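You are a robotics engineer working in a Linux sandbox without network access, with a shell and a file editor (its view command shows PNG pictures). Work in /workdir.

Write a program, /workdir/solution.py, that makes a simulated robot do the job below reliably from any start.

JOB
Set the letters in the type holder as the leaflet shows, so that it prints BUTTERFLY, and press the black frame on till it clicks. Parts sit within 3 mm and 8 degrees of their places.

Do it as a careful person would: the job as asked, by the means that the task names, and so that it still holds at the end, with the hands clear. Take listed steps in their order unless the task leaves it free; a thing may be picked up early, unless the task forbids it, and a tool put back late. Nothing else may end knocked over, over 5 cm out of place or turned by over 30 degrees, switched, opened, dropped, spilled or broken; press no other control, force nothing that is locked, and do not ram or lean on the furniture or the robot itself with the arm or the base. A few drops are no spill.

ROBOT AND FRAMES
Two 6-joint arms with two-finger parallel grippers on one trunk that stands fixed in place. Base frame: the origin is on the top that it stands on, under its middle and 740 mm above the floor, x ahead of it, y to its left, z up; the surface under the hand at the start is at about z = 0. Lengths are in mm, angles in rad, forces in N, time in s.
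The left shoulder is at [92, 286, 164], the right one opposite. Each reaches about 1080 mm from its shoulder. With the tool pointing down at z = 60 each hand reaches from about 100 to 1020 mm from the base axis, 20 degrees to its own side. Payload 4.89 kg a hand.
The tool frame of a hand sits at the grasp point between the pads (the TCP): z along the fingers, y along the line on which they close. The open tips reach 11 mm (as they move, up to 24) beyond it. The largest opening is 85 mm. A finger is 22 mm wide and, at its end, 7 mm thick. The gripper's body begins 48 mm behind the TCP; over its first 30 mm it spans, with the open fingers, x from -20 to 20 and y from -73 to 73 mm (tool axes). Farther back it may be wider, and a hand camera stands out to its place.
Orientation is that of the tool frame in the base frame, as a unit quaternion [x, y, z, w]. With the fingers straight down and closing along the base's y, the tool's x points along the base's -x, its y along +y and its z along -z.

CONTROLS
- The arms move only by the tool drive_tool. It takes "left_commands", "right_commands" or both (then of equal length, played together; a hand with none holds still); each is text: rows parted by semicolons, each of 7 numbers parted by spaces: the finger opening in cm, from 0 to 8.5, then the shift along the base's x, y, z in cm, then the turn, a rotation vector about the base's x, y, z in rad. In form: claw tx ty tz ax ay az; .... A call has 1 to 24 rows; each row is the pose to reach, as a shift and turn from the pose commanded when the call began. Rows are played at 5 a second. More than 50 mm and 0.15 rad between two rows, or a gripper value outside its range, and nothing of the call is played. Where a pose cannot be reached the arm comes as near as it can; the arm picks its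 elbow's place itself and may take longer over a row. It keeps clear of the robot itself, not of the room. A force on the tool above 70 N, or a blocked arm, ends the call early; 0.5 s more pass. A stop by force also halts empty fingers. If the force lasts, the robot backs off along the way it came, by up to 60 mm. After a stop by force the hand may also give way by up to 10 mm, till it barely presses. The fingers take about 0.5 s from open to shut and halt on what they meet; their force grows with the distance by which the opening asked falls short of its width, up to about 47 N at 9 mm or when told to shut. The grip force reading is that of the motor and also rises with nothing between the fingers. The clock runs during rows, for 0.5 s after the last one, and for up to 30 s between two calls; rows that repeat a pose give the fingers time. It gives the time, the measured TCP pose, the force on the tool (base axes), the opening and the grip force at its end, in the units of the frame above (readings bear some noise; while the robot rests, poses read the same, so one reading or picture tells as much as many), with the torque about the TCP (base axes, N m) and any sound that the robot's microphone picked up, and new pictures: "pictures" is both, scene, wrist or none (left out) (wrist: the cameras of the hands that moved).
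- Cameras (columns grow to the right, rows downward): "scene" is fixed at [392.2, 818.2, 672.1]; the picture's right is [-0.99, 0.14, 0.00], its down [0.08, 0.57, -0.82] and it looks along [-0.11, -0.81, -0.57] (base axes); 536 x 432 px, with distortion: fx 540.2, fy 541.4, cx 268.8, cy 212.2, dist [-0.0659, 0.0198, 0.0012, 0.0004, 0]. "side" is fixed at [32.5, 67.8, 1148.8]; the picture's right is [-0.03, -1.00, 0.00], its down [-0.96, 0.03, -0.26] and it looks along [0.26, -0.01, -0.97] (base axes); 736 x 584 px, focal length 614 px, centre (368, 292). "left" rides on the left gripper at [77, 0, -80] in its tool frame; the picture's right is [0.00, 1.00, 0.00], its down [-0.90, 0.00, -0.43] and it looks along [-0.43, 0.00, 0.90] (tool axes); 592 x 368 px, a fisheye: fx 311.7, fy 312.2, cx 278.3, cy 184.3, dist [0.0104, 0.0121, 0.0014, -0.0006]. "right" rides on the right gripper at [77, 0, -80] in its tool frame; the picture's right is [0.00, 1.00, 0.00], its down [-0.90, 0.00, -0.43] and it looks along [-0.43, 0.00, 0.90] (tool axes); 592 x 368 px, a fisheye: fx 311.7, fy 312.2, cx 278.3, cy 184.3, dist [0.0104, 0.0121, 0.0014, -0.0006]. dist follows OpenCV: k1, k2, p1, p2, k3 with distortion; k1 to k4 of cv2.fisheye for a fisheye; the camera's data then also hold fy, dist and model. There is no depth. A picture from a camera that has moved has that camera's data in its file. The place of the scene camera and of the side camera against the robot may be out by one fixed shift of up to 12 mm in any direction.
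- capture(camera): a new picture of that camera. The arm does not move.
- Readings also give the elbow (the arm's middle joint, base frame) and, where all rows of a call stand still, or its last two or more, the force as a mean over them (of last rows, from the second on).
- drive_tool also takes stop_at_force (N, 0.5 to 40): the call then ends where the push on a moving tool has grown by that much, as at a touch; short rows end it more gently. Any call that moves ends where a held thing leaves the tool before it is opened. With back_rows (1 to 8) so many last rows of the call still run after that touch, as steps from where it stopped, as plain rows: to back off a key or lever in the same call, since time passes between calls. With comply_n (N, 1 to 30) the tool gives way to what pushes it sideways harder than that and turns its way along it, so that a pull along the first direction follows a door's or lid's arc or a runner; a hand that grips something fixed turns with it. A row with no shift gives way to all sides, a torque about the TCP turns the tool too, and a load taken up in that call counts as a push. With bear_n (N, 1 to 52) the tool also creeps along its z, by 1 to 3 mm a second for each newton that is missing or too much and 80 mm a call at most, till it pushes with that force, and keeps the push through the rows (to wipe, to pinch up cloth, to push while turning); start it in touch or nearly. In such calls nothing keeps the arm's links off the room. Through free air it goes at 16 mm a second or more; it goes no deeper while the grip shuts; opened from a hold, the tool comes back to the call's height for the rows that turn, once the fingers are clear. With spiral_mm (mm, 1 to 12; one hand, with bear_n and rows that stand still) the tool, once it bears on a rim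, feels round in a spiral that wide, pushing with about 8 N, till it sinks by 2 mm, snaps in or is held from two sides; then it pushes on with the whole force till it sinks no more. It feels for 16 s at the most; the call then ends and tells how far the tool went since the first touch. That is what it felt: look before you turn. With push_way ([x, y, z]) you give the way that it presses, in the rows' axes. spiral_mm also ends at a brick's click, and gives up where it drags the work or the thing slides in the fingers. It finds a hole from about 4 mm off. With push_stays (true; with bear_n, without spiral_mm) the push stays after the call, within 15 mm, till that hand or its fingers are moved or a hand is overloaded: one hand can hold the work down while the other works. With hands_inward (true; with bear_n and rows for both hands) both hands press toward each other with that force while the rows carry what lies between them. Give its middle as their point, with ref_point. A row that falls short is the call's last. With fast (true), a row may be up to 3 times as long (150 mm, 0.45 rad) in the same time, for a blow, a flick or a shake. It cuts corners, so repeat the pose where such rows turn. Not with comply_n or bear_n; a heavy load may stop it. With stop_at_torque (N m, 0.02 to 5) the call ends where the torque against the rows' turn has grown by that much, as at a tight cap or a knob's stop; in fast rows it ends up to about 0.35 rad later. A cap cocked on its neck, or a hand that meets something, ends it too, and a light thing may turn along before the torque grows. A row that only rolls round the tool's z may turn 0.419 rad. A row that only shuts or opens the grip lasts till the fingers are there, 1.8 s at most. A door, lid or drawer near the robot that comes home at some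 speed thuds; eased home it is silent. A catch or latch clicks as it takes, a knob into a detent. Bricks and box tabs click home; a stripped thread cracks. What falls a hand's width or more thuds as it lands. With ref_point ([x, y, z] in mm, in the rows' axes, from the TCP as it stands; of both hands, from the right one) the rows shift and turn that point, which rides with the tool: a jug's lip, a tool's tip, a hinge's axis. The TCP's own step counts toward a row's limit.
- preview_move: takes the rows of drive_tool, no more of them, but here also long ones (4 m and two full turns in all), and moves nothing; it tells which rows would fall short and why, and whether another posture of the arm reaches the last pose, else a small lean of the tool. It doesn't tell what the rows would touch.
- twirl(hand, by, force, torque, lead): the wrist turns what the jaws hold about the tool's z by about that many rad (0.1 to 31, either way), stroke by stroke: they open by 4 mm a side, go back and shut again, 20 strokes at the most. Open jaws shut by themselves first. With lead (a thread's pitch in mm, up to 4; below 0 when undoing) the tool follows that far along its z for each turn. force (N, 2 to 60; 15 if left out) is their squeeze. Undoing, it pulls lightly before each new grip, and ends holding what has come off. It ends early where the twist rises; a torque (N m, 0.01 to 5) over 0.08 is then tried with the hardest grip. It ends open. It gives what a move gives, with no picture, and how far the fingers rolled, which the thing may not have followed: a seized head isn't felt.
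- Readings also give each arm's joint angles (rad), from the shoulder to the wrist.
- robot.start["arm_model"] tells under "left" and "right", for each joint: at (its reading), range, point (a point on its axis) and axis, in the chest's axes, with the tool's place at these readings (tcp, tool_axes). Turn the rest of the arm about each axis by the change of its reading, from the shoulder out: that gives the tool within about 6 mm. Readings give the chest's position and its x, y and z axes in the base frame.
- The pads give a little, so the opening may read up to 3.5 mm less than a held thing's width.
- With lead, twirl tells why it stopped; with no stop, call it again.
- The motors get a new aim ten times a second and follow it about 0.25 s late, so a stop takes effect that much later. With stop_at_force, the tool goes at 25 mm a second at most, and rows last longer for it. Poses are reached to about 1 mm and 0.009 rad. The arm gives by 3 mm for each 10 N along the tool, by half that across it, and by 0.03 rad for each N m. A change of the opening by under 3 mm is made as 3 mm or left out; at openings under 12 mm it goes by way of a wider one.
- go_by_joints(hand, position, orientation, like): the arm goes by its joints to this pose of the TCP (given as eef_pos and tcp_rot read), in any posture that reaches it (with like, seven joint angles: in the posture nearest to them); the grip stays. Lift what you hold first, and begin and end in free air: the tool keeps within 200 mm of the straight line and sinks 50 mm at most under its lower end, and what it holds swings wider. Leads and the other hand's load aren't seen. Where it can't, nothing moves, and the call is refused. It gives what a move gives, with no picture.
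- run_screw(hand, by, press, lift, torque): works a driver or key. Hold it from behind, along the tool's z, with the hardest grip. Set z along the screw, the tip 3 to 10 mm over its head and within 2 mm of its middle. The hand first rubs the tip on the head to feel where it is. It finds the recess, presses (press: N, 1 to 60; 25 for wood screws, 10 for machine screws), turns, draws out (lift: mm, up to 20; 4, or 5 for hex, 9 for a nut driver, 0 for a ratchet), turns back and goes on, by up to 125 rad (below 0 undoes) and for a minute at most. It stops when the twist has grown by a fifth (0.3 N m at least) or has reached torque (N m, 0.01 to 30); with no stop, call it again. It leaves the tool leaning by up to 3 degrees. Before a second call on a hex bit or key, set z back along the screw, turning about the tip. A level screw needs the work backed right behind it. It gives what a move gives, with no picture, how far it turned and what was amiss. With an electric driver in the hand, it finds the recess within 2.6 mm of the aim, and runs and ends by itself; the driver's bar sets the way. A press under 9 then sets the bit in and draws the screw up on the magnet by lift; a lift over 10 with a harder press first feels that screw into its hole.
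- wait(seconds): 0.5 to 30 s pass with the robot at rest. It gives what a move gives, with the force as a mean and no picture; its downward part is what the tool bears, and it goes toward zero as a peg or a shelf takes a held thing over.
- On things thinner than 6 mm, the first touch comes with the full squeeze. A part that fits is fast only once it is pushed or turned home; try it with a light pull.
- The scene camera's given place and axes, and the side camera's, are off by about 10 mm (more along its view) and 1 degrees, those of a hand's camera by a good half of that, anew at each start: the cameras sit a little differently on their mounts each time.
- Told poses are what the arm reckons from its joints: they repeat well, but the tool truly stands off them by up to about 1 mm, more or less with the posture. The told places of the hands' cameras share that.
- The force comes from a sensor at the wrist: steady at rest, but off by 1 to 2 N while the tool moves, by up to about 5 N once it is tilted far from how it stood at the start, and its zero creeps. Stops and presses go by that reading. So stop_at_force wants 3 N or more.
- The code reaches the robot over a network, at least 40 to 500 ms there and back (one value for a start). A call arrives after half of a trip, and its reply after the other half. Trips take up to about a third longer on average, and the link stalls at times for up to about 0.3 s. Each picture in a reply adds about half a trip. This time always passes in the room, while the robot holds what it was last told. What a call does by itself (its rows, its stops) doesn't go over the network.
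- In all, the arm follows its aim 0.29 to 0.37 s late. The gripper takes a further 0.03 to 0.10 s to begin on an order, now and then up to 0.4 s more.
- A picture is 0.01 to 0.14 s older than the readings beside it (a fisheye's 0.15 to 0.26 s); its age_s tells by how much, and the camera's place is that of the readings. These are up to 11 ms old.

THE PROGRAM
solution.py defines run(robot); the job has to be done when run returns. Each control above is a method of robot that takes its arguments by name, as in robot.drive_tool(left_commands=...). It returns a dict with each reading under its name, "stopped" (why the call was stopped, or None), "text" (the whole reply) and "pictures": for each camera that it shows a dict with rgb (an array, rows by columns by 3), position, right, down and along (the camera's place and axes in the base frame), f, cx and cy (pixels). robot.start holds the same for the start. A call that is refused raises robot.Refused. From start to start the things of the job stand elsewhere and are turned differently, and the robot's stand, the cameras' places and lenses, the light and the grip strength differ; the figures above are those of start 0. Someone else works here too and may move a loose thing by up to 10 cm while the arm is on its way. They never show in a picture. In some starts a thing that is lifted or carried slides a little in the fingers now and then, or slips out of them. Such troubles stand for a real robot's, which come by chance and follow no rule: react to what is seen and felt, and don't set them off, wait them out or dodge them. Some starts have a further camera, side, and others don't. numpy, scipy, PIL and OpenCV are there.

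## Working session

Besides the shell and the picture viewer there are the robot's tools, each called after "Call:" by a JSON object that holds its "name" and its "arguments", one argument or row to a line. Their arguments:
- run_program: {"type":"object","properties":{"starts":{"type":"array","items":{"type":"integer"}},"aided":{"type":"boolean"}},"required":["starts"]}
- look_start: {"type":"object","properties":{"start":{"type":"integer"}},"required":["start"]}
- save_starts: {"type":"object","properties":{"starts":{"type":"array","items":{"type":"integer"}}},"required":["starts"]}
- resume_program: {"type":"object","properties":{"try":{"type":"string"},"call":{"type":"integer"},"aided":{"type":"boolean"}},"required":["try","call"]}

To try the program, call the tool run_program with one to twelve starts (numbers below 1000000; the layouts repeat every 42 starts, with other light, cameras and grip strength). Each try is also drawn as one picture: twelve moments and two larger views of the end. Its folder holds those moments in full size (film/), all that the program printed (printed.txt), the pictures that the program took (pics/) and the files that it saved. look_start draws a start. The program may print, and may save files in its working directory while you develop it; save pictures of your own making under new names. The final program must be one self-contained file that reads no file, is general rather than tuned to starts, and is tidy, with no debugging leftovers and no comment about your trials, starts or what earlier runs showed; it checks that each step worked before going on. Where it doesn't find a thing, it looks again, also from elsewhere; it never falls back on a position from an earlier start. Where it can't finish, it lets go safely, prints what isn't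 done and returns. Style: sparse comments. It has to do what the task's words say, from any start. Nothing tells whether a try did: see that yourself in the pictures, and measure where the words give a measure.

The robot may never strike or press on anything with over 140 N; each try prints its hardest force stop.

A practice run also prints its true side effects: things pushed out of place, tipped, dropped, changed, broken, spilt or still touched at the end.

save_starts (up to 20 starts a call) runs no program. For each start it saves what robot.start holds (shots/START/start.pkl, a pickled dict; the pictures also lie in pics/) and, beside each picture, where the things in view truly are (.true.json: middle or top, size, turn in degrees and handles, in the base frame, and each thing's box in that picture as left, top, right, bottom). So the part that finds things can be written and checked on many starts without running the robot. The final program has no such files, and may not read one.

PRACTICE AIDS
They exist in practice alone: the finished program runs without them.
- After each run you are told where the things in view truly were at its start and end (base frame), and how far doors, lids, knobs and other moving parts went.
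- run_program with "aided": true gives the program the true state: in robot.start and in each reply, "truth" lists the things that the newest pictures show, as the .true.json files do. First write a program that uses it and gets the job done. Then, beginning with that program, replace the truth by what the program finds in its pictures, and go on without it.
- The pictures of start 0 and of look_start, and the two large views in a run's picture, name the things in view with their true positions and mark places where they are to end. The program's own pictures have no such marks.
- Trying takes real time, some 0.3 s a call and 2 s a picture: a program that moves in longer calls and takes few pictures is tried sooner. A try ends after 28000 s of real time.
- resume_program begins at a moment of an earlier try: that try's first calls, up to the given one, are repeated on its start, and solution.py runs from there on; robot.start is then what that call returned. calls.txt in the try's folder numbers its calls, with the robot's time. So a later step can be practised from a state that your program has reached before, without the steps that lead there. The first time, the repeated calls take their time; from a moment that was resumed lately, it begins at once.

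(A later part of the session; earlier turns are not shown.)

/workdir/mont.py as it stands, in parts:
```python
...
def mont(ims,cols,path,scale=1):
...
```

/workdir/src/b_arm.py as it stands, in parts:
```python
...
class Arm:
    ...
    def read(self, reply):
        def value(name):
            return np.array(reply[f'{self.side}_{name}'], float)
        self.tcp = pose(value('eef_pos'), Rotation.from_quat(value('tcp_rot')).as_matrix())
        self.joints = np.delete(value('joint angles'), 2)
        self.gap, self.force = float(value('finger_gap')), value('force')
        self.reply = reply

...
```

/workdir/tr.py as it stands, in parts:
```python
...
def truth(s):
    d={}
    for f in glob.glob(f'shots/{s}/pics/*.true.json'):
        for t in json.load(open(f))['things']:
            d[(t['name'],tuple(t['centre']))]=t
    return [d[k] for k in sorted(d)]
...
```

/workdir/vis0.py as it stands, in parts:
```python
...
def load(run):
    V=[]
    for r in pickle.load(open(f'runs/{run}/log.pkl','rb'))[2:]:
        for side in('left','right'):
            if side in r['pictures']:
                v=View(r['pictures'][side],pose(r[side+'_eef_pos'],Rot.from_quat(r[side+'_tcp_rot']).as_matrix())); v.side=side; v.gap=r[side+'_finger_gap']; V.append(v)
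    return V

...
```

```bash
cd /workdir && cat src/c_view.py src/d_shapes.py src/e_cell.py
```

```text
# ---------------------------------------------------------------- pictures

def sample(image, uv):
    flat = uv.reshape(-1, 2).astype(np.float32)
    padded = np.resize(flat, (-(-max(len(flat), 1) // 1024), 1024, 2))
    values = cv2.remap(image, padded, None, cv2.INTER_CUBIC, borderMode=cv2.BORDER_REPLICATE)
    return values.reshape(-1, *image.shape[2:])[:len(flat)].reshape(uv.shape[:-1] + image.shape[2:])


class View:
    """A picture of a hand camera."""

    def __init__(self, arm, picture, links):
        self.arm, self.lens, self.links = arm, picture, links
        axes = Rotation.from_matrix(np.column_stack([picture['right'], picture['down'], picture['along']])).as_matrix()
        self.tool = pose(place(arm.tcp), axes @ MOUNT[:3, :3].T)
        self.fingers = hand_boxes(arm.gap, True).at(self.tool)
        self.rgb = picture['rgb']


# ---------------------------------------------------------------- models of the things

PITCH = 17.2
HOLDER_TOP, POCKET_FLOOR, BOARD_TOP, FRAME_REST = 32, 21.7, 8, 17
HALF_HEIGHT = 15.5
ANY, BRASS, WOOD, DARK = (0, 0, 0), (0.5, 0.85, 0), (0.7, 0, -0.7), (0.58, 0.58, 0.58)


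def edge(a, b, spacing, colour=ANY):
    """Points along an edge: place, direction, and the change of colour from its left to its right."""
    a, b = np.array(a, float), np.array(b, float)
    count = max(2, round(norm(b - a) / spacing))
    share = 0.06 + 0.88 * (np.arange(count) + 0.5) / count
    return np.hstack([a + np.outer(share, b - a), np.tile([*unit(b - a), *colour], (count, 1))])


def outline(x, y, z, spacing, colour=ANY, middle=0):
    corners = np.array([(-x, -y, z), (x, -y, z), (x, y, z), (-x, y, z)]) + middle * X
    return np.vstack([edge(corners[i - 1], corners[i], spacing, colour) for i in range(4)])


def uprights(x, y, low, high, spacing):
    return np.vstack([edge((a, b, low), (a, b, high), spacing) for a, b in grid([-x, x], [-y, y])])


class Shape:
    def __init__(self, edges, boxes):
        self.edges, self.boxes = np.vstack(edges), boxes


def pocket_x(index):
    return (4 - index) * PITCH


# A stamp's z points to its rubber face, its y to the top of its letter; the origin is its middle.
STAMP = Shape([outline(7, 12, -15.5, 4), outline(7, 12, -6.5, 4), uprights(7, 12, -15.5, -6.5, 4),
               uprights(6.8, 9, -6.5, 14, 4), outline(6.7, 8.8, 14.4, 3)],
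              Boxes.spanning((-7, 7, -12, 12, -15.5, -6.5), (-6.7, 6.7, -8.8, 8.8, -6.5, 14.4)))
HOLDER = Shape([outline(84, 23.2, HOLDER_TOP, 6)] + [outline(7.5, 12.6, 31.1, 5, BRASS, pocket_x(i)) for i in range(9)],
               Boxes.spanning((-85, 85, -28, 28, 0, 20), (-84, 84, -23.2, 23.2, 20, 31)))
BOARD = Shape([outline(124.5, 114.5, BOARD_TOP, 7, WOOD)], Boxes.spanning((-130, 130, -120, 120, 0, BOARD_TOP)))
FRAME = Shape([outline(84, 21, 8, 4), outline(76.5, 10, 8, 4), outline(84, 21, 0, 4)],
              Boxes.spanning((-84, 84, -21, -10, 0, 8), (-84, 84, 10, 21, 0, 8),
                             (-84, -76.5, -10, 10, 0, 8), (76.5, 84, -10, 10, 0, 8)))
LEAFLET = Shape([edge((0, 210, 0), (0, -210, 0), 8, WOOD), edge((0, -210, 0), (50, -210, 100), 8, WOOD),
                 edge((50, 210, 100), (0, 210, 0), 8, WOOD)],
                Boxes.spanning((0, 300, -210, 210, 0, 297)).at(turn(Y, 0.464)))
TABLE_END = Shape([edge((0, -250, 0), (0, 250, 0), 8, tuple(-np.array(WOOD)))], Boxes.spanning((0, 200, -1500, 1500, 0, 1200)))


class Thing:
    def __init__(self, shape, T):
        self.shape, self.pose = shape, T

    @property
    def boxes(self):
        return self.shape.boxes.at(self.pose)

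    @property
    def middle(self):
        return place(self.pose)


# ---------------------------------------------------------------- moving among the things

TABLE = Boxes.spanning((-900, 900, -900, 900, -100, 0))
TRANSIT_GAP = 18
BEARINGS = (0.7, 1.4, 0, -0.5)


def parked(bearing=BEARINGS[0]):
    """Joint angles of an arm that stands up out of the way."""
    return np.array([bearing, -0.05, 0.55, 0.5, np.pi / 2, 0])


class Cell:
    """Both arms and what they must keep clear of. One arm works while the other is parked."""

    def __init__(self, robot):
        self.left, self.right = self.arms = Arm(robot, 'left'), Arm(robot, 'right')
        self.things, self.views = [], []
        self.load = Boxes()

    def other(self, arm):
        return self.left if arm is self.right else self.right

    def obstacles(self, but=()):
        return sum((thing.boxes for thing in self.things if thing not in but), TABLE)

    def support(self, points):
        """Height of the table or the board under each point."""
        boards = sum((thing.boxes for thing in self.things if thing.shape is BOARD), Boxes())
        return BOARD_TOP * (boards.distance(points * [1, 1, 0] + Z) < 0)

    def is_parked(self, arm):
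        return abs(arm.joints - parked())[1:5].max() < 0.05

    def room(self, arm, poses, opening, but=(), idle=None):
        """Distance of the hand from the things at each pose; far below zero where the arm cannot go.

        The other arm is taken to have the joint angles idle, or else to stay as it is.
        """
        joints = arm.solve(poses)
        room = np.full(len(poses), -1e3)
        free = np.isfinite(joints).all(-1)
        free[free] = arm.freedom(joints[free], POLE + self.other(arm).links(idle)) > 0
        if free.any():
            obstacles = self.obstacles(but)
            gap = (hand_boxes(opening) + self.load).gap_to(obstacles, poses[free])
            _, trunk, hand = arm.chain(joints[free])
            for a, b, radius in trunk[4:5] + hand[:2]:
                gap = np.minimum(gap, obstacles.distance(np.stack([a, b])).min(0) - radius - 10)
            room[free] = gap
        return room

    def leg(self, arm, a, b, opening, need):
        """A clear path between two sets of joint angles: straight if it can be, else as the joints go."""
        ends = place(arm.chain(np.array([a, b]))[0])
        count = int(max(norm(ends[1] - ends[0]) / 7, abs(b - a).sum() / 0.03)) + 2
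        share = np.linspace(0, 1, count)[:, None]
        swung = arm.chain(a + share * (b - a))[0]
        for path in pose(ends[0] + share * (ends[1] - ends[0]), swung[:, :3, :3]), swung:
            if abs(np.diff(arm.solve(path), axis=0)).max() < 0.12:
                if self.room(arm, path[2:-1:2], opening).min(initial=1e3) >= need:
                    return path[1:]
        return None

    def route(self, arm, goal, opening):
        ends = np.array([arm.aim, goal])
        raised = [pose(height * Z) @ end for end in ends for height in (50, 150)]
        raised += [end @ pose(-90 * Z) for end in ends]
        hubs = pose(grid([300, 440], [-420 * arm.sign, -200 * arm.sign, 40 * arm.sign], [220, 360]), DOWN[:3, :3])
        nodes = arm.solve(np.concatenate([ends, raised, hubs]))
        nodes[-len(hubs):, 5] = nodes[:2, 5].mean()
        poses = arm.chain(nodes)[0]
        need = np.minimum(self.room(arm, poses, opening) - 1, TRANSIT_GAP)
        usable = [i for i in range(len(nodes)) if i < 2 or need[i] >= TRANSIT_GAP]
        need[:2] = np.maximum(need[:2], -1e3)
        time = np.maximum(norm(place(poses)[:, None] - place(poses), axis=-1) / 230, abs(nodes[:, None] - nodes).max(-1) / 0.7)
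        reached, queue = {0: []}, [(time[0, i] + time[i, 1] + 0.3 * (i != 1), time[0, i], 0, i) for i in usable[1:]]
        heapq.heapify(queue)
        while queue and 1 not in reached:
            _, spent, a, b = heapq.heappop(queue)
            path = None if b in reached else self.leg(arm, nodes[a], nodes[b], opening, min(need[a], need[b]))
            if path is not None:
                reached[b] = reached[a] + [path]
                for c in usable:
                    if c not in reached:
                        total = spent + 0.3 + time[b, c]
                        heapq.heappush(queue, (total + time[c, 1] + 0.3 * (c != 1), total, b, c))
        return reached.get(1)

    def travel(self, arm, goal, opening=None, **options):
        """Take the hand to a pose through free air."""
        opening = arm.opening if opening is None else opening
        for _ in range(3):
            legs = self.route(arm, goal, max(opening, arm.gap))
            if legs is None:
                raise Trouble('no clear way for the arm')
            stopped = None
            for path in legs:
                stopped = stopped or arm.follow(path, opening, **(options if path is legs[-1] else {}))
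            if not stopped:
                return
            if stopped != 'fell short':
                raise Trouble(stopped)
        raise Trouble('the arm falls short')

    def park(self, arm, joints):
        if abs(arm.joints - joints)[:5].max() > 0.05:
            self.travel(arm, arm.chain(np.append(joints[:5], np.clip(arm.joints[5], -1.5, 1.5)))[0])

    def snap(self, arm):
        """The picture that came with the arm's last reply, or a new one."""
        pictures = arm.reply.get('pictures') or {}
        if arm.side not in pictures:
            pictures = arm.robot.capture(camera=arm.side)['pictures']
        self.views.append(View(arm, pictures[arm.side], POLE + arm.links()[:5] + self.other(arm).links()))
        return self.views[-1]

    def look(self, point, distance, towards=Z, arms=None, right=None, opening=WIDE):
        """Take a picture of a point, as nearly from the given side as the arms allow."""
        leans = np.array([(0, 0, 0)] + [lean * np.array([np.cos(t), np.sin(t), 0]) for lean in (0.25, 0.5, 0.75, 1)
                                        for t in np.arange(12) * np.pi / 6])
        cameras = (pose(point, rot(leans))[:, None] @ DOWN @ pose(-distance * Z) @ turn(Z, np.arange(12) * np.pi / 6)
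                   @ turn(X, -0.13)).reshape(-1, 4, 4)
        poses, eyes = cameras @ inv(MOUNT), place(cameras)
        wish = 9 * np.arccos(np.clip(unit(eyes - point) @ unit(towards), -1, 1))
        if right is not None:
            wish += 9 * (1 - cameras[:, :3, 0] @ right)
        options = []
        for arm in arms or self.arms:
            joints = arm.solve(poses)
            cost = wish + abs(joints - arm.joints).max(-1) + norm(place(poses) - place(arm.tcp), axis=-1) / 300
            cost += 2 * (not self.is_parked(self.other(arm)))
            fine = self.room(arm, poses, opening, idle=parked()) > TRANSIT_GAP
            for a, b, radius in POLE + arm.chain(joints)[1] + self.other(arm).links(parked()):
                fine &= segment_distance(a, b, eyes, point + 0 * eyes) > radius - 25
            options += [(cost[i], i, arm.sign, arm) for i in np.flatnonzero(fine)]
        for _, i, _, arm in sorted(options)[:4]:
            self.park(self.other(arm), parked())
            try:
                self.travel(arm, poses[i], opening, hold=2, pictures='wrist')
                return self.snap(arm)
            except Trouble:
                continue
        return None
```

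```bash
cd /workdir && cat src/f_grasp.py exp1.py dev_log.py
```

```text
# ---------------------------------------------------------------- ways to hold a stamp

# The hold for setting a stamp: from above, clear of the letter before it, the camera over the empty pockets.
SETTING_GRIP = pose([-3, 0, 21.5]) @ DOWN
APPROACH = 50
SPARE = 12


def stamp_grips():
    """Tool poses in the stamp's frame, with the width held, the area under each pad, and a number for each tool direction."""
    grips = []
    foot = Boxes.spanning((-9, 9, -15, 15, -16, -6.5))
    for closing, width, across, depth, face in ((Y, 18, X, Z, grid(np.arange(-6.5, 7), np.arange(-6, 14))),
                                                (X, 14, Y, Z, grid(np.arange(-8.5, 9), np.arange(-6, 14))),
                                                (Z, 31, X, Y, grid(np.arange(-6, 7), np.arange(-8, 9)))):
        centres = grid(np.arange(-16, 17, 2), np.arange(-16, 25, 2)) @ [across, depth]
        for sign, pitch in itertools.product((1, -1), np.arange(36) * np.pi / 18):
            axes = pose(R=np.column_stack([np.cross(sign * closing, -depth), sign * closing, -depth]))
            poses = pose(centres) @ axes @ turn(Y, pitch) @ pose(-15 * Z)
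            under = apply(inv(poses), face @ [across, depth])
            area = ((abs(under[..., 0]) < 11) & (abs(under[..., 2] - 6) < 18)).sum(1)
            fine = (area > 55) & ((hand_boxes(width, True).gap_to(foot, poses) > 1.5) | (width == 31))
            kind = len(grips)
            grips += [(T, width, a, kind) for T, a in zip(poses[fine], area[fine])]
    return [np.array(column) for column in zip(*grips)]


GRIPS, GRIP_WIDTHS, GRIP_AREAS, GRIP_KINDS = stamp_grips()


def tilt(T):
    return np.arccos(np.clip(T[..., 2, 2], -1, 1))


def lean(tools):
    return np.pi - tilt(tools)


class Grasp:
    """How to take a stamp, and where to put it down if it cannot go straight to the holder."""

    def __init__(self, arm, bearing, grip, width, away, kind):
        self.arm, self.idle, self.grip, self.width, self.away = arm, parked(bearing), grip, width, away
        self.name = arm.side, bearing, kind
        self.stand = self.stand_away = None


class Planner:
    def __init__(self, cell):
        self.cell = cell

    def ways_in(self, arm, idle, tools, opening, but):
        """For each tool pose, the shift to a free pose from which it is reached in a line; nan where there is none."""
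        ways = np.full((len(tools), 3), np.nan)
        clear = self.cell.room(arm, tools, opening, but, idle) > 1.5
        for away in APPROACH * Z + 0 * place(tools), -APPROACH * tools[:, :3, 2]:
            left = clear & np.isnan(ways[:, 0])
            for share, need in (1, 10), (0.6, 2), (0.3, 2):
                left[left] = self.cell.room(arm, pose(share * away[left]) @ tools[left], opening, but, idle) > need
            left[left] = abs(arm.solve(pose(away[left]) @ tools[left]) - arm.solve(tools[left])).max(-1) < 0.8
            ways[left] = away[left]
        return ways

    def strain(self, arm, idle, tools):
        """A cost for coming close to the robot itself."""
        return np.maximum(0, 22 - arm.freedom(arm.solve(tools), POLE + self.cell.other(arm).links(idle))) / 12

    def grips(self, stamp):
        """The best grip of each kind that the fingers have room for, with its cost."""
        tools = stamp.pose @ GRIPS
        obstacles = self.cell.obstacles([stamp])
        gap = np.full(len(tools), -1.)
        for width in set(GRIP_WIDTHS):
            some = (GRIP_WIDTHS == width) & (lean(tools) < 1.2)
            gap[some] = (hand_boxes(width + SPARE, True) + hand_boxes(width, True)).gap_to(obstacles, tools[some], 3)
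        cost = (250 / np.minimum(GRIP_AREAS, 230) - 0.3 * gap + 0.5 * lean(tools) ** 2 + 0.3 * (GRIP_WIDTHS == 14)
                + 1.5 * (GRIP_WIDTHS == 31))
        order = np.flatnonzero(gap > 1.8)
        order = order[np.argsort(cost[order])]
        best = order[np.unique(GRIP_KINDS[order], return_index=True)[1]]
        return best, cost[best]

    def spots(self, stamp):
        """Level places with room around them, the handiest first."""
        points = grid(np.arange(150, 520, 20), np.arange(-400, 401, 20), [0])
        corners = self.cell.support(points[:, None] + grid([-32, 32], [-32, 32], [0]))
        points[:, 2] = corners.max(1)
        others = [thing for thing in self.cell.things if thing is not stamp and thing.shape is not BOARD]
        room = sum((thing.boxes for thing in others), Boxes()).distance(points + 15 * Z)
        reach = np.min([norm((points - arm.shoulder)[:, :2], axis=1) for arm in self.cell.arms], 0)
        cost = (norm(points - stamp.middle, axis=1) / 400 - np.minimum(room, 90) / 40 - np.minimum(reach, 400) / 100
                - 0.4 * (points[:, 2] > 0))
        chosen = []
        for i in np.argsort(cost):
            if np.ptp(corners[i]) == 0 and room[i] > 40 and all(norm(points[i] - p) > 50 for p in chosen):
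                chosen.append(points[i])
        return np.array(chosen[:10]).reshape(-1, 3)

    def stands(self, stamp, rests):
        """Poses to put the stamp down in, from which an arm can go on with it, with a cost for each arm."""
        spots = self.spots(stamp)
        stands, costs = [], []
        for rest, onward, width in rests:
            poses = (pose(spots)[:, None] @ turn(Z, np.arange(12) * np.pi / 6) @ rest).reshape(-1, 4, 4)
            able = np.array([np.isfinite(self.ways_in(arm, parked(), poses @ onward, width + SPARE + 8, [stamp])[:, 0])
                             & (self.strain(arm, parked(), poses @ onward) == 0) for arm in self.cell.arms])
            rank = np.repeat(np.arange(len(spots)), 12) * 0.1
            stands.append(poses[able.any(0)])
            costs.append((rank + ~able)[:, able.any(0)])
        return np.concatenate(stands), dict(zip(self.cell.arms, np.hstack(costs)))

    def options(self, stamp, grips, widths, kinds, costs):
        """Those of the grips that an arm can come in for, the cheapest first."""
        near, far = sorted(self.cell.arms, key=lambda arm: arm.sign * stamp.middle[1] + 120 * self.cell.is_parked(arm))
        setups = [(near, BEARINGS[0], 0)] + [(far, bearing, 0.4 + 0.1 * i) for i, bearing in enumerate(BEARINGS)]
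        options = []
        for (arm, bearing, extra), width in itertools.product(setups, set(widths)):
            some = np.flatnonzero(widths == width)
            tools = stamp.pose @ grips[some]
            ways = self.ways_in(arm, parked(bearing), tools, width + SPARE, [stamp])
            total = costs[some] + extra + self.strain(arm, parked(bearing), tools)
            options += [(cost, Grasp(arm, bearing, grips[i], width, away, kinds[i]))
                        for i, away, cost in zip(some, ways, total) if np.isfinite(away[0])]
        return [(cost, grasp) for cost, grasp in sorted(options, key=lambda option: option[0]) if grasp.name not in stamp.failed]

    def plan(self, stamp):
        """Straight to the holder if it can be; else stand it up at a free spot; else lay it down at one."""
        if tilt(stamp.pose) < 0.6:
            for cost, grasp in self.options(stamp, SETTING_GRIP[None], np.array([18]), [-1], np.zeros(1)):
                if cost < 1.7:
                    return grasp
        best, cost = self.grips(stamp)
        options = self.options(stamp, GRIPS[best], GRIP_WIDTHS[best], GRIP_KINDS[best], cost)
        for rests in (STANDING, LYING) if options else ():
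            stands, stand_cost = self.stands(stamp, rests)
            for _, grasp in options:
                arm, tools = grasp.arm, stands @ grasp.grip
                some = np.flatnonzero(lean(tools) < 1.15)
                ways = self.ways_in(arm, grasp.idle, tools[some], grasp.width + SPARE, [stamp])
                some, ways = some[np.isfinite(ways[:, 0])], ways[np.isfinite(ways[:, 0])]
                if len(some):
                    swing = abs(arm.solve(tools[some]) - arm.solve(stamp.pose @ grasp.grip)).max(-1)
                    j = np.argmin(stand_cost[arm][some] + 0.3 * swing + 2 * self.strain(arm, grasp.idle, tools[some]))
                    grasp.stand, grasp.stand_away = stands[some[j]], ways[j]
                    return grasp
        return None


def raising(rest, width):
    """A resting pose of a lying stamp, with a grip that can stand it up."""
    tools = rest @ GRIPS
    fine = ((GRIP_WIDTHS == width) & (abs(lean(tools) - 1) < 0.11) & (lean(GRIPS) < 0.75) & (tools[:, 2, 0] > 0)
            & (hand_boxes(width, True).gap_to(TABLE, tools) > 2))
    return rest, GRIPS[np.argmax(GRIP_AREAS * fine)], width


UPRIGHT = pose(HALF_HEIGHT * Z)
UPSIDE_DOWN = UPRIGHT @ turn(X, np.pi)
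ON_BROAD_SIDE = [pose(7 * Z) @ turn(Y, sign * np.pi / 2) for sign in (1, -1)]
ON_NARROW_SIDE = [pose(10.9 * Z) @ turn(X, sign * 1.72) for sign in (1, -1)]
STANDING = [(UPRIGHT, SETTING_GRIP, 18)]
LYING = [raising(rest, 18) for rest in ON_BROAD_SIDE] + [raising(rest, 14) for rest in ON_NARROW_SIDE]


class Blob:
    def __init__(s,b): s.boxes=b; s.shape=None
def run(robot):
    c=Cell(robot)
    truth={}
    def take(rep):
        for t in rep.get('truth') or []:
            if isinstance(t,dict): truth[(t['name'],tuple(t['centre']))]=t
    take(robot.start)
    c.things=[Blob(Boxes.spanning((0,750,-600,700,0,70),(-900,900,-900,-580,0,1200),(690,900,-900,900,0,1200))),Blob(Boxes.spanning((0,300,-450,450,0,296)).at(pose(390*X)@turn(Y,0.464)))]
    for a in c.arms:
        a.slide(pose(max(0,350-place(a.tcp)[2])*Z)@a.aim)
    def look(*a,**k):
        v=c.look(np.array(a[0],float),*a[1:],**k)
        if v is None: print('no view',a); return
        take(v.arm.reply)
    R=[c.right]; L=[c.left]
    look((330,-320,0),400,arms=R,right=Y)
    look((330,0,0),400,arms=R,right=Y)
    T={k[0]:t for k,t in truth.items()}
    lf=T['stamp leaflet']; h=np.array(T['type holder']['centre'])
    c.things=[Blob(Boxes.spanning((0,750,-600,700,0,45),(-900,900,-900,h[1]-660,0,1200),(h[0]+410,900,-900,900,0,1200),(-900,900,h[1]+670,900,0,1200))),Thing(LEAFLET,pose([*lf['centre'][:2],0])@turn(Z,np.radians(lf['yaw']+90))@pose(-98*X))]
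    for arms,s in ((R,-1),(L,1)):
        if s>0: look((330,300,0),400,arms=L,right=Y)
        for r in (s*X,Y,-s*X): look(h,190,arms=arms,right=r)
        for p in [(170,170),(170,340),(0,340),(0,170),(-170,170),(-170,340)]+[(-170*s,0)]:
            look((max(110,h[0]+p[0]),h[1]+p[1]*s,15),235,arms=arms)
        for k,t in list(truth.items()):
            if k[0].endswith('stamp') and (t['centre'][1]-h[1])*s>0 and (t['tilt'] or k[0][7] in 'bru'):
                look(t['centre'],160,arms=arms)
                if t['tilt']>50:
                    a=np.radians(t['yaw']+90*(t['tilt']>95)); d=np.array([np.cos(a),np.sin(a),0])
                    look(t['centre'],160,arms=arms,towards=d+Z); look(t['centre'],160,arms=arms,towards=Z-d)
    _pk.dump(list(truth.values()),open('truth.pkl','wb'))

import pickle as _pk, time as _time
np.set_printoptions(suppress=True, precision=3, linewidth=200)
class _Tap:
    def __init__(s, r): s._r = r; s.log = [('start', {}, r.start)]
    def __getattr__(s, n):
        a = getattr(s._r, n)
        if n in ('start', 'Refused'): return a
        def f(*p, **k):
            rep = a(*p, **k); s.log.append((n, k, rep)); return rep
        return f
_run = run
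def run(robot):
    t = _Tap(robot); t0 = _time.time()
    try: _run(t)
    finally:
        _pk.dump(t.log, open('log.pkl', 'wb')); print('calls', len(t.log), 'real', round(_time.time() - t0), 'cpu', round(_time.process_time()))
```

```bash
cd /workdir && cat vis0.py m1.py mont.py; ls runs runs/013_start43 runs/013_start43/pics | head -80
```

```text
import numpy as np, cv2, pickle, json
from scipy.spatial.transform import Rotation as Rot
np.set_printoptions(suppress=True, precision=3, linewidth=200)
def rot(v): return Rot.from_rotvec(v).as_matrix()
def pose(p, R=None):
    T=np.eye(4); T[:3,3]=p
    if R is not None: T[:3,:3]=R
    return T
def twist(v): return pose(v[:3], rot(v[3:]))
def apply(T,P): return P@T[:3,:3].T+T[:3,3]
MOUNT=pose([77,0,-80.], np.column_stack([[0,1,0],[-0.9026,0,-0.4305],[-0.4305,0,0.9026]]))
def sample(img, uv):
    sh=uv.shape[:-1]; m=uv.reshape(-1,2).astype(np.float32); n=len(m)
    m=np.resize(m,(-(-n//1024)*1024,2)).reshape(-1,1024,2)
    o=cv2.remap(img,m,None,cv2.INTER_CUBIC,borderMode=cv2.BORDER_REPLICATE)
    return o.reshape(-1,*img.shape[2:])[:n].reshape(sh+img.shape[2:])
class View:
    def __init__(s,pic,tool=None):
        s.pic=pic; s.rgb=pic['rgb']
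        s.told=pose(pic['position'],Rot.from_matrix(np.column_stack([pic['right'],pic['down'],pic['along']])).as_matrix())
        s.tool=tool
        s.cam=s.told
        s.tone=cv2.GaussianBlur(np.sqrt(s.rgb.astype(np.float32)+8),(0,0),0.6)
    def project(s,P,cam=None):
        cam=s.cam if cam is None else cam
        Q=(P-cam[:3,3])@cam[:3,:3]
        r=np.hypot(Q[...,0],Q[...,1])+1e-9; t=np.arctan2(r,Q[...,2]); k=s.pic['dist']; t2=t*t
        d=t*(1+t2*(k[0]+t2*(k[1]+t2*(k[2]+t2*k[3]))))/r
        return np.stack([s.pic['f']*d*Q[...,0]+s.pic['cx'],s.pic['fy']*d*Q[...,1]+s.pic['cy']],-1)
def load(run):
    V=[]
    for r in pickle.load(open(f'runs/{run}/log.pkl','rb'))[2:]:
        for side in('left','right'):
            if side in r['pictures']:
                v=View(r['pictures'][side],pose(r[side+'_eef_pos'],Rot.from_quat(r[side+'_tcp_rot']).as_matrix())); v.side=side; v.gap=r[side+'_finger_gap']; V.append(v)
    return V

def seg(a,b,n,col=(0,0,0),trim=0.08):
    a,b=np.array(a,float),np.array(b,float); t=(np.arange(n)+.5)/n; t=trim+(1-2*trim)*t
    return a+t[:,None]*(b-a), np.tile((b-a)/np.linalg.norm(b-a),(n,1)), np.tile(col,(n,1))
def rect(cx,cy,hx,hy,z,nx,ny,col=(0,0,0)):
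    c=[[cx-hx,cy-hy,z],[cx+hx,cy-hy,z],[cx+hx,cy+hy,z],[cx-hx,cy+hy,z]]
    return [seg(c[i],c[(i+1)%4],(nx,ny)[i%2],col) for i in range(4)]
def cat(L): return tuple(np.concatenate(x) for x in zip(*L))
def find_edges(v,uv,n,col,reach):
    off=np.arange(-reach-1,reach+1.01,0.25)
    prof=sample(v.tone,uv[:,None]+off[None,:,None]*n[:,None])
    dd=prof[:,4:]-prof[:,:-4]
    g=np.where(col.any(1)[:,None],np.einsum('nkc,nc->nk',dd,col),np.linalg.norm(dd,axis=2)); off=off[2:-2]
    i=np.argmax(g*np.exp(-0.5*(off/reach)**2),1); k=np.arange(len(i))
    for _ in range(3):
        i=np.clip(i,1,len(off)-2); i=i+(g[k,i+1]>g[k,i])-(g[k,i-1]>g[k,i]).astype(int)
    ok=(i>0)&(i<len(off)-1); i=np.clip(i,1,len(off)-2)
    a,b,c=g[k,i-1],g[k,i],g[k,i+1]
    d=off[i]+0.25*np.clip(0.5*(a-c)/(a-2*b+c-1e-9),-1,1)
    h,w=v.rgb.shape[:2]
    ok&=(uv[:,0]>3)&(uv[:,0]<w-4)&(uv[:,1]>3)&(uv[:,1]<h-4)
    return d,b*ok
def fit(x,model,reaches,prior,eps=None,x0=None):
    x=np.array(x,float); x0=x.copy() if x0 is None else x0
    for reach in reaches:
        M=model(x); N=[];D=[];W=[]
        for v,uv,ut,col in M:
            t=ut-uv; t/=np.linalg.norm(t,axis=1,keepdims=True); n=t[:,::-1]*[-1,1]
            d,g=find_edges(v,uv,n,col,reach); N.append(n);D.append(d);W.append(np.clip((g-0.15)/0.6,0,1))
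        N,D,W=map(np.concatenate,(N,D,W)); U=np.concatenate([m[1] for m in M])
        J=[]
        for i in range(len(x)):
            e=np.zeros(len(x)); e[i]=1e-4
            J.append(((np.concatenate([m[1] for m in model(x+e)])-U)*N).sum(1)/1e-4)
        J=np.array(J).T; dx=np.zeros(len(x))
        for it in range(6):
            r=D-J@dx; w=W/(1+(r/max(0.7,reach/2/(1+it*0.3)))**2)**2
            dx=np.linalg.solve(J.T@(w[:,None]*J)+np.diag(prior**-2.),J.T@(w*D)+(x0-x)/prior**2)
        x+=dx
    return x,r,W
def draw(v,uv,s=3,col=(0,0,255),im=None):
    if im is None: im=cv2.resize(v.rgb[:,:,::-1],None,fx=s,fy=s,interpolation=cv2.INTER_CUBIC)
    for p in uv: cv2.circle(im,tuple(np.round(((p+.5)*s-.5)*8).astype(int).tolist()),8,col,-1,cv2.LINE_AA,3)
    return im
from vis0 import *
from mont import mont
V=load('007_start0')
G=(0.5,0.85,0); WOOD=(0.7,0,-0.7)
def scene(x):
    a,b,pitch,c,e,z,bx,by=x[:8]
    L=rect(0,0,b,a,32,10,30)
    for i in range(9): L+=rect(0,(i-4)*pitch,e,c,z,5,3,G)
    out=[]
    for LL,p in ((L,np.r_[x[8:11],0,0,x[11]]),(rect(0,0,bx,by,8,40,40,WOOD),np.r_[x[12:14],x[10],0,0,x[14]]),(rect(0,0,bx,by,8,40,40,WOOD),np.r_[x[15:17],x[10],0,0,x[17]])):
        P,T,C=cat(LL); H=twist(p); out.append((apply(H,P),apply(H,P+0.1*T),C))
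    return cat(out)
res={}
for side,m0 in (('right',[-0.059,0.228,-4.713,-0.012,0.014,0.003]),('left',[3.494,2.038,-9.895,-0.01,-0.002,0.008])):
  for src in ('cam','tool'):
    W=[v for v in V if v.side==side][:13]
    def model(x):
        P,T,C=scene(x[6:]); out=[]
        for v in W:
            cam=(v.told if src=='cam' else v.tool@MOUNT)@twist(x[:6])
            out.append((v,v.project(P,cam),v.project(T,cam),C))
        return out
    x=np.r_[m0,84,23,17,7.5,12.5,31.5,126,116,317,-97,0,0,357,158,0,378,-333,0.035]
    pr=np.r_[10,10,10,.02,.02,.02,2,2,1,1,1,1,5,5,5,5,5,.1,5,5,.1,5,5,.1]
    x,r,w=fit(x,model,[6,6,5,4,3,2,2,1.5,1.5],pr)
    print(side,src,x,np.median(abs(r[w>.5])),(w*(abs(r)<0.4)).mean())
    if src=='cam':
        M=model(x); mont([draw(m[0],m[1],2) for m in M[:4]],2,f'v/{side}.png',0.8)
    for v in W:
        P,T,C=scene(x[6:])
        def m2(y):
            cam=(v.told if src=='cam' else v.tool@MOUNT)@twist(x[:6]); cam=pose(y[:3])@cam@twist(np.r_[0,0,0,y[3:]])
            return [(v,v.project(P,cam),v.project(T,cam),C)]
        y,r,w=fit(np.zeros(6),m2,[3,2,1.5],np.r_[2,2,2,1e-3,1e-3,1e-3])
        print('    ',y[:3],y[3:]*1000,np.median(abs(r[w>.5])).round(2))
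import cv2,numpy as np,sys
def mont(ims,cols,path,scale=1):
    h=max(i.shape[0] for i in ims); w=max(i.shape[1] for i in ims)
    rows=(len(ims)+cols-1)//cols
    M=np.zeros((rows*h,cols*w,3),np.uint8)
    for k,i in enumerate(ims):
        if i.ndim==2: i=np.dstack([i]*3)
        M[k//cols*h:k//cols*h+i.shape[0],k%cols*w:k%cols*w+i.shape[1]]=i
    if scale!=1: M=cv2.resize(M,None,fx=scale,fy=scale,interpolation=cv2.INTER_AREA if scale<1 else cv2.INTER_CUBIC)
    cv2.imwrite(path,M)
runs:
002_start1
005_start0
006_start0
007_start0
008_start0
009_start0
010_start1
011_start1
012_start0
013_start43
013_start45
013_start49
013_start52
014_start55
014_start61
014_start63
014_start64
014_start65
014_start73
014_start77
014_start82

runs/013_start43:
calls.txt
film
film.png
log.pkl
pics
printed.txt
solution.py
truth.pkl

runs/013_start43/pics:
000_left.json
000_left.png
000_right.json
000_right.png
000_scene.json
000_scene.png
000_side.json
000_side.png
005_right.json
005_right.png
006_right.json
006_right.png
008_right.json
008_right.png
009_right.json
009_right.png
011_right.json
011_right.png
012_right.json
012_right.png
014_right.json
014_right.png
015_right.json
015_right.png
017_right.json
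017_right.png
018_right.json
018_right.png
020_right.json
020_right.png
021_right.json
021_right.png
023_right.json
023_right.png
026_right.json
026_right.png
030_right.json
030_right.png
034_right.json
034_right.png
037_left.json
037_left.png
038_left.json
038_left.png
040_left.json
040_left.png
```

```bash
cd /workdir && cat > dev.py <<'EOF'
import pickle, glob, sys, time, os
import numpy as np
np.set_printoptions(suppress=True, precision=2, linewidth=200)
from mont import mont
def source(parts):
    return ''.join(open(f).read() for p in parts for f in glob.glob(f'src/{p}_*.py'))
SURVEYS=sorted(glob.glob('runs/013_*')+glob.glob('runs/014_*'))
EOF
python3 -c "
from dev import *
import cv2
log=pickle.load(open(SURVEYS[0]+'/log.pkl','rb'))
ims=[]
for n,k,r in log:
    for s,p in (r.get('pictures') or {}).items():
        if s in('left','right'): ims.append(p['rgb'][:,:,::-1])
print(len(ims)); print({k:v for k,v in p.items() if k!='rgb'})
mont(ims[:16],4,'v/a.png',0.75)
for t in pickle.load(open(SURVEYS[0]+'/truth.pkl','rb')): print(t)
"
```

```text
33
{'position': array([198.5, 206. , 183.5]), 'right': array([ 0.01,  1.  , -0.  ]), 'down': array([ 0.99, -0.01,  0.13]), 'along': array([ 0.13, -0.  , -0.99]), 'f': 311.7, 'cx': 278.3, 'cy': 184.3, 'fy': 312.2, 'dist': array([ 0.01,  0.01,  0.  , -0.  ]), 'model': 'fisheye', 'age_s': 0.199}
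{'name': 'letter b stamp', 'centre': [308.0, 444.0, 19.0], 'size': [14.0, 24.0, 31.0], 'yaw': 18.0, 'tilt': 23, 'foot_top_z': [0.0, 37.0]}
{'name': 'letter u stamp', 'centre': [93.0, -207.0, 15.0], 'size': [14.0, 24.0, 31.0], 'yaw': -178.0, 'tilt': 0, 'foot_top_z': [0.0, 31.0]}
{'name': 'letter t stamp', 'centre': [84.0, 221.0, 15.0], 'size': [14.0, 24.0, 31.0], 'yaw': 93.0, 'tilt': 0, 'foot_top_z': [0.0, 31.0]}
{'name': 'letter t stamp', 'centre': [270.0, -115.0, 23.0], 'size': [14.0, 24.0, 31.0], 'yaw': -27.0, 'tilt': 0, 'foot_top_z': [8.0, 39.0]}
{'name': 'letter e stamp', 'centre': [363.0, 277.0, 23.0], 'size': [14.0, 24.0, 31.0], 'yaw': 74.0, 'tilt': 0, 'foot_top_z': [8.0, 39.0]}
{'name': 'letter r stamp', 'centre': [199.0, 206.0, 23.0], 'size': [14.0, 24.0, 31.0], 'yaw': -57.0, 'tilt': 0, 'foot_top_z': [8.0, 39.0]}
{'name': 'letter f stamp', 'centre': [143.0, -82.0, 11.0], 'size': [14.0, 24.0, 31.0], 'yaw': 65.0, 'tilt': 99, 'foot_top_z': [-3.0, 25.0]}
{'name': 'letter l stamp', 'centre': [206.0, 301.0, 23.0], 'size': [14.0, 24.0, 31.0], 'yaw': 47.0, 'tilt': 0, 'foot_top_z': [8.0, 39.0]}
{'name': 'letter y stamp', 'centre': [331.0, 323.0, 23.0], 'size': [14.0, 24.0, 31.0], 'yaw': 52.0, 'tilt': 0, 'foot_top_z': [8.0, 39.0]}
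{'name': 'clamp frame', 'centre': [392.0, -220.0, 21.0], 'size': [168.0, 42.0, 8.0], 'yaw': -92.0, 'tilt': 0, 'foot_top_z': [17.0, 25.0]}
{'name': 'stamp leaflet', 'centre': [568.0, 95.0, 133.0], 'size': [420.0, 193.0, 265.0], 'yaw': -89.0, 'tilt': 0, 'foot_top_z': [0.0, 265.0]}
{'name': 'floral fabric', 'centre': [337.0, 580.0, 24.0], 'corners': [[206.0, 588.0, 0.0], [407.0, 470.0, 18.0], [480.0, 503.0, 31.0], [270.0, 670.0, 5.0]], 'top_z': 66.0, 'own_corners': [[270.0, 670.0, 5.0], [211.0, 574.0, 0.0], [350.0, 491.0, 26.0], [460.0, 493.0, 1.0]], 'lies_open': 0.23}
{'name': 'journal leaflet', 'centre': [539.0, 989.0, 93.0], 'size': [420.0, 193.0, 265.0], 'yaw': -90.0, 'tilt': 0, 'foot_top_z': [-40.0, 225.0]}
{'name': 'type holder', 'centre': [267.0, 53.0, 16.0], 'size': [170.0, 56.0, 32.0], 'yaw': -90.0, 'tilt': 0, 'foot_top_z': [0.0, 32.0]}
{'name': 'letter v stamp', 'centre': [300.0, -156.0, 23.0], 'size': [14.0, 24.0, 31.0], 'yaw': -87.0, 'tilt': 0, 'foot_top_z': [8.0, 39.0]}
{'name': 'letter p stamp', 'centre': [307.0, 238.0, 23.0], 'size': [14.0, 24.0, 31.0], 'yaw': -83.0, 'tilt': 0, 'foot_top_z': [8.0, 39.0]}
{'name': 'type board', 'centre': [312.0, -216.0, 9.0], 'size': [240.0, 260.0, 17.0], 'yaw': -92.0, 'tilt': 0, 'foot_top_z': [0.0, 17.0]}
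{'name': 'letter board', 'centre': [307.0, 308.0, 4.0], 'size': [240.0, 260.0, 8.0], 'yaw': -90.0, 'tilt': 0, 'foot_top_z': [0.0, 8.0]}
{'name': 'letter a stamp', 'centre': [307.0, 378.0, 23.0], 'size': [14.0, 24.0, 31.0], 'yaw': -90.0, 'tilt': 0, 'foot_top_z': [8.0, 39.0]}
```

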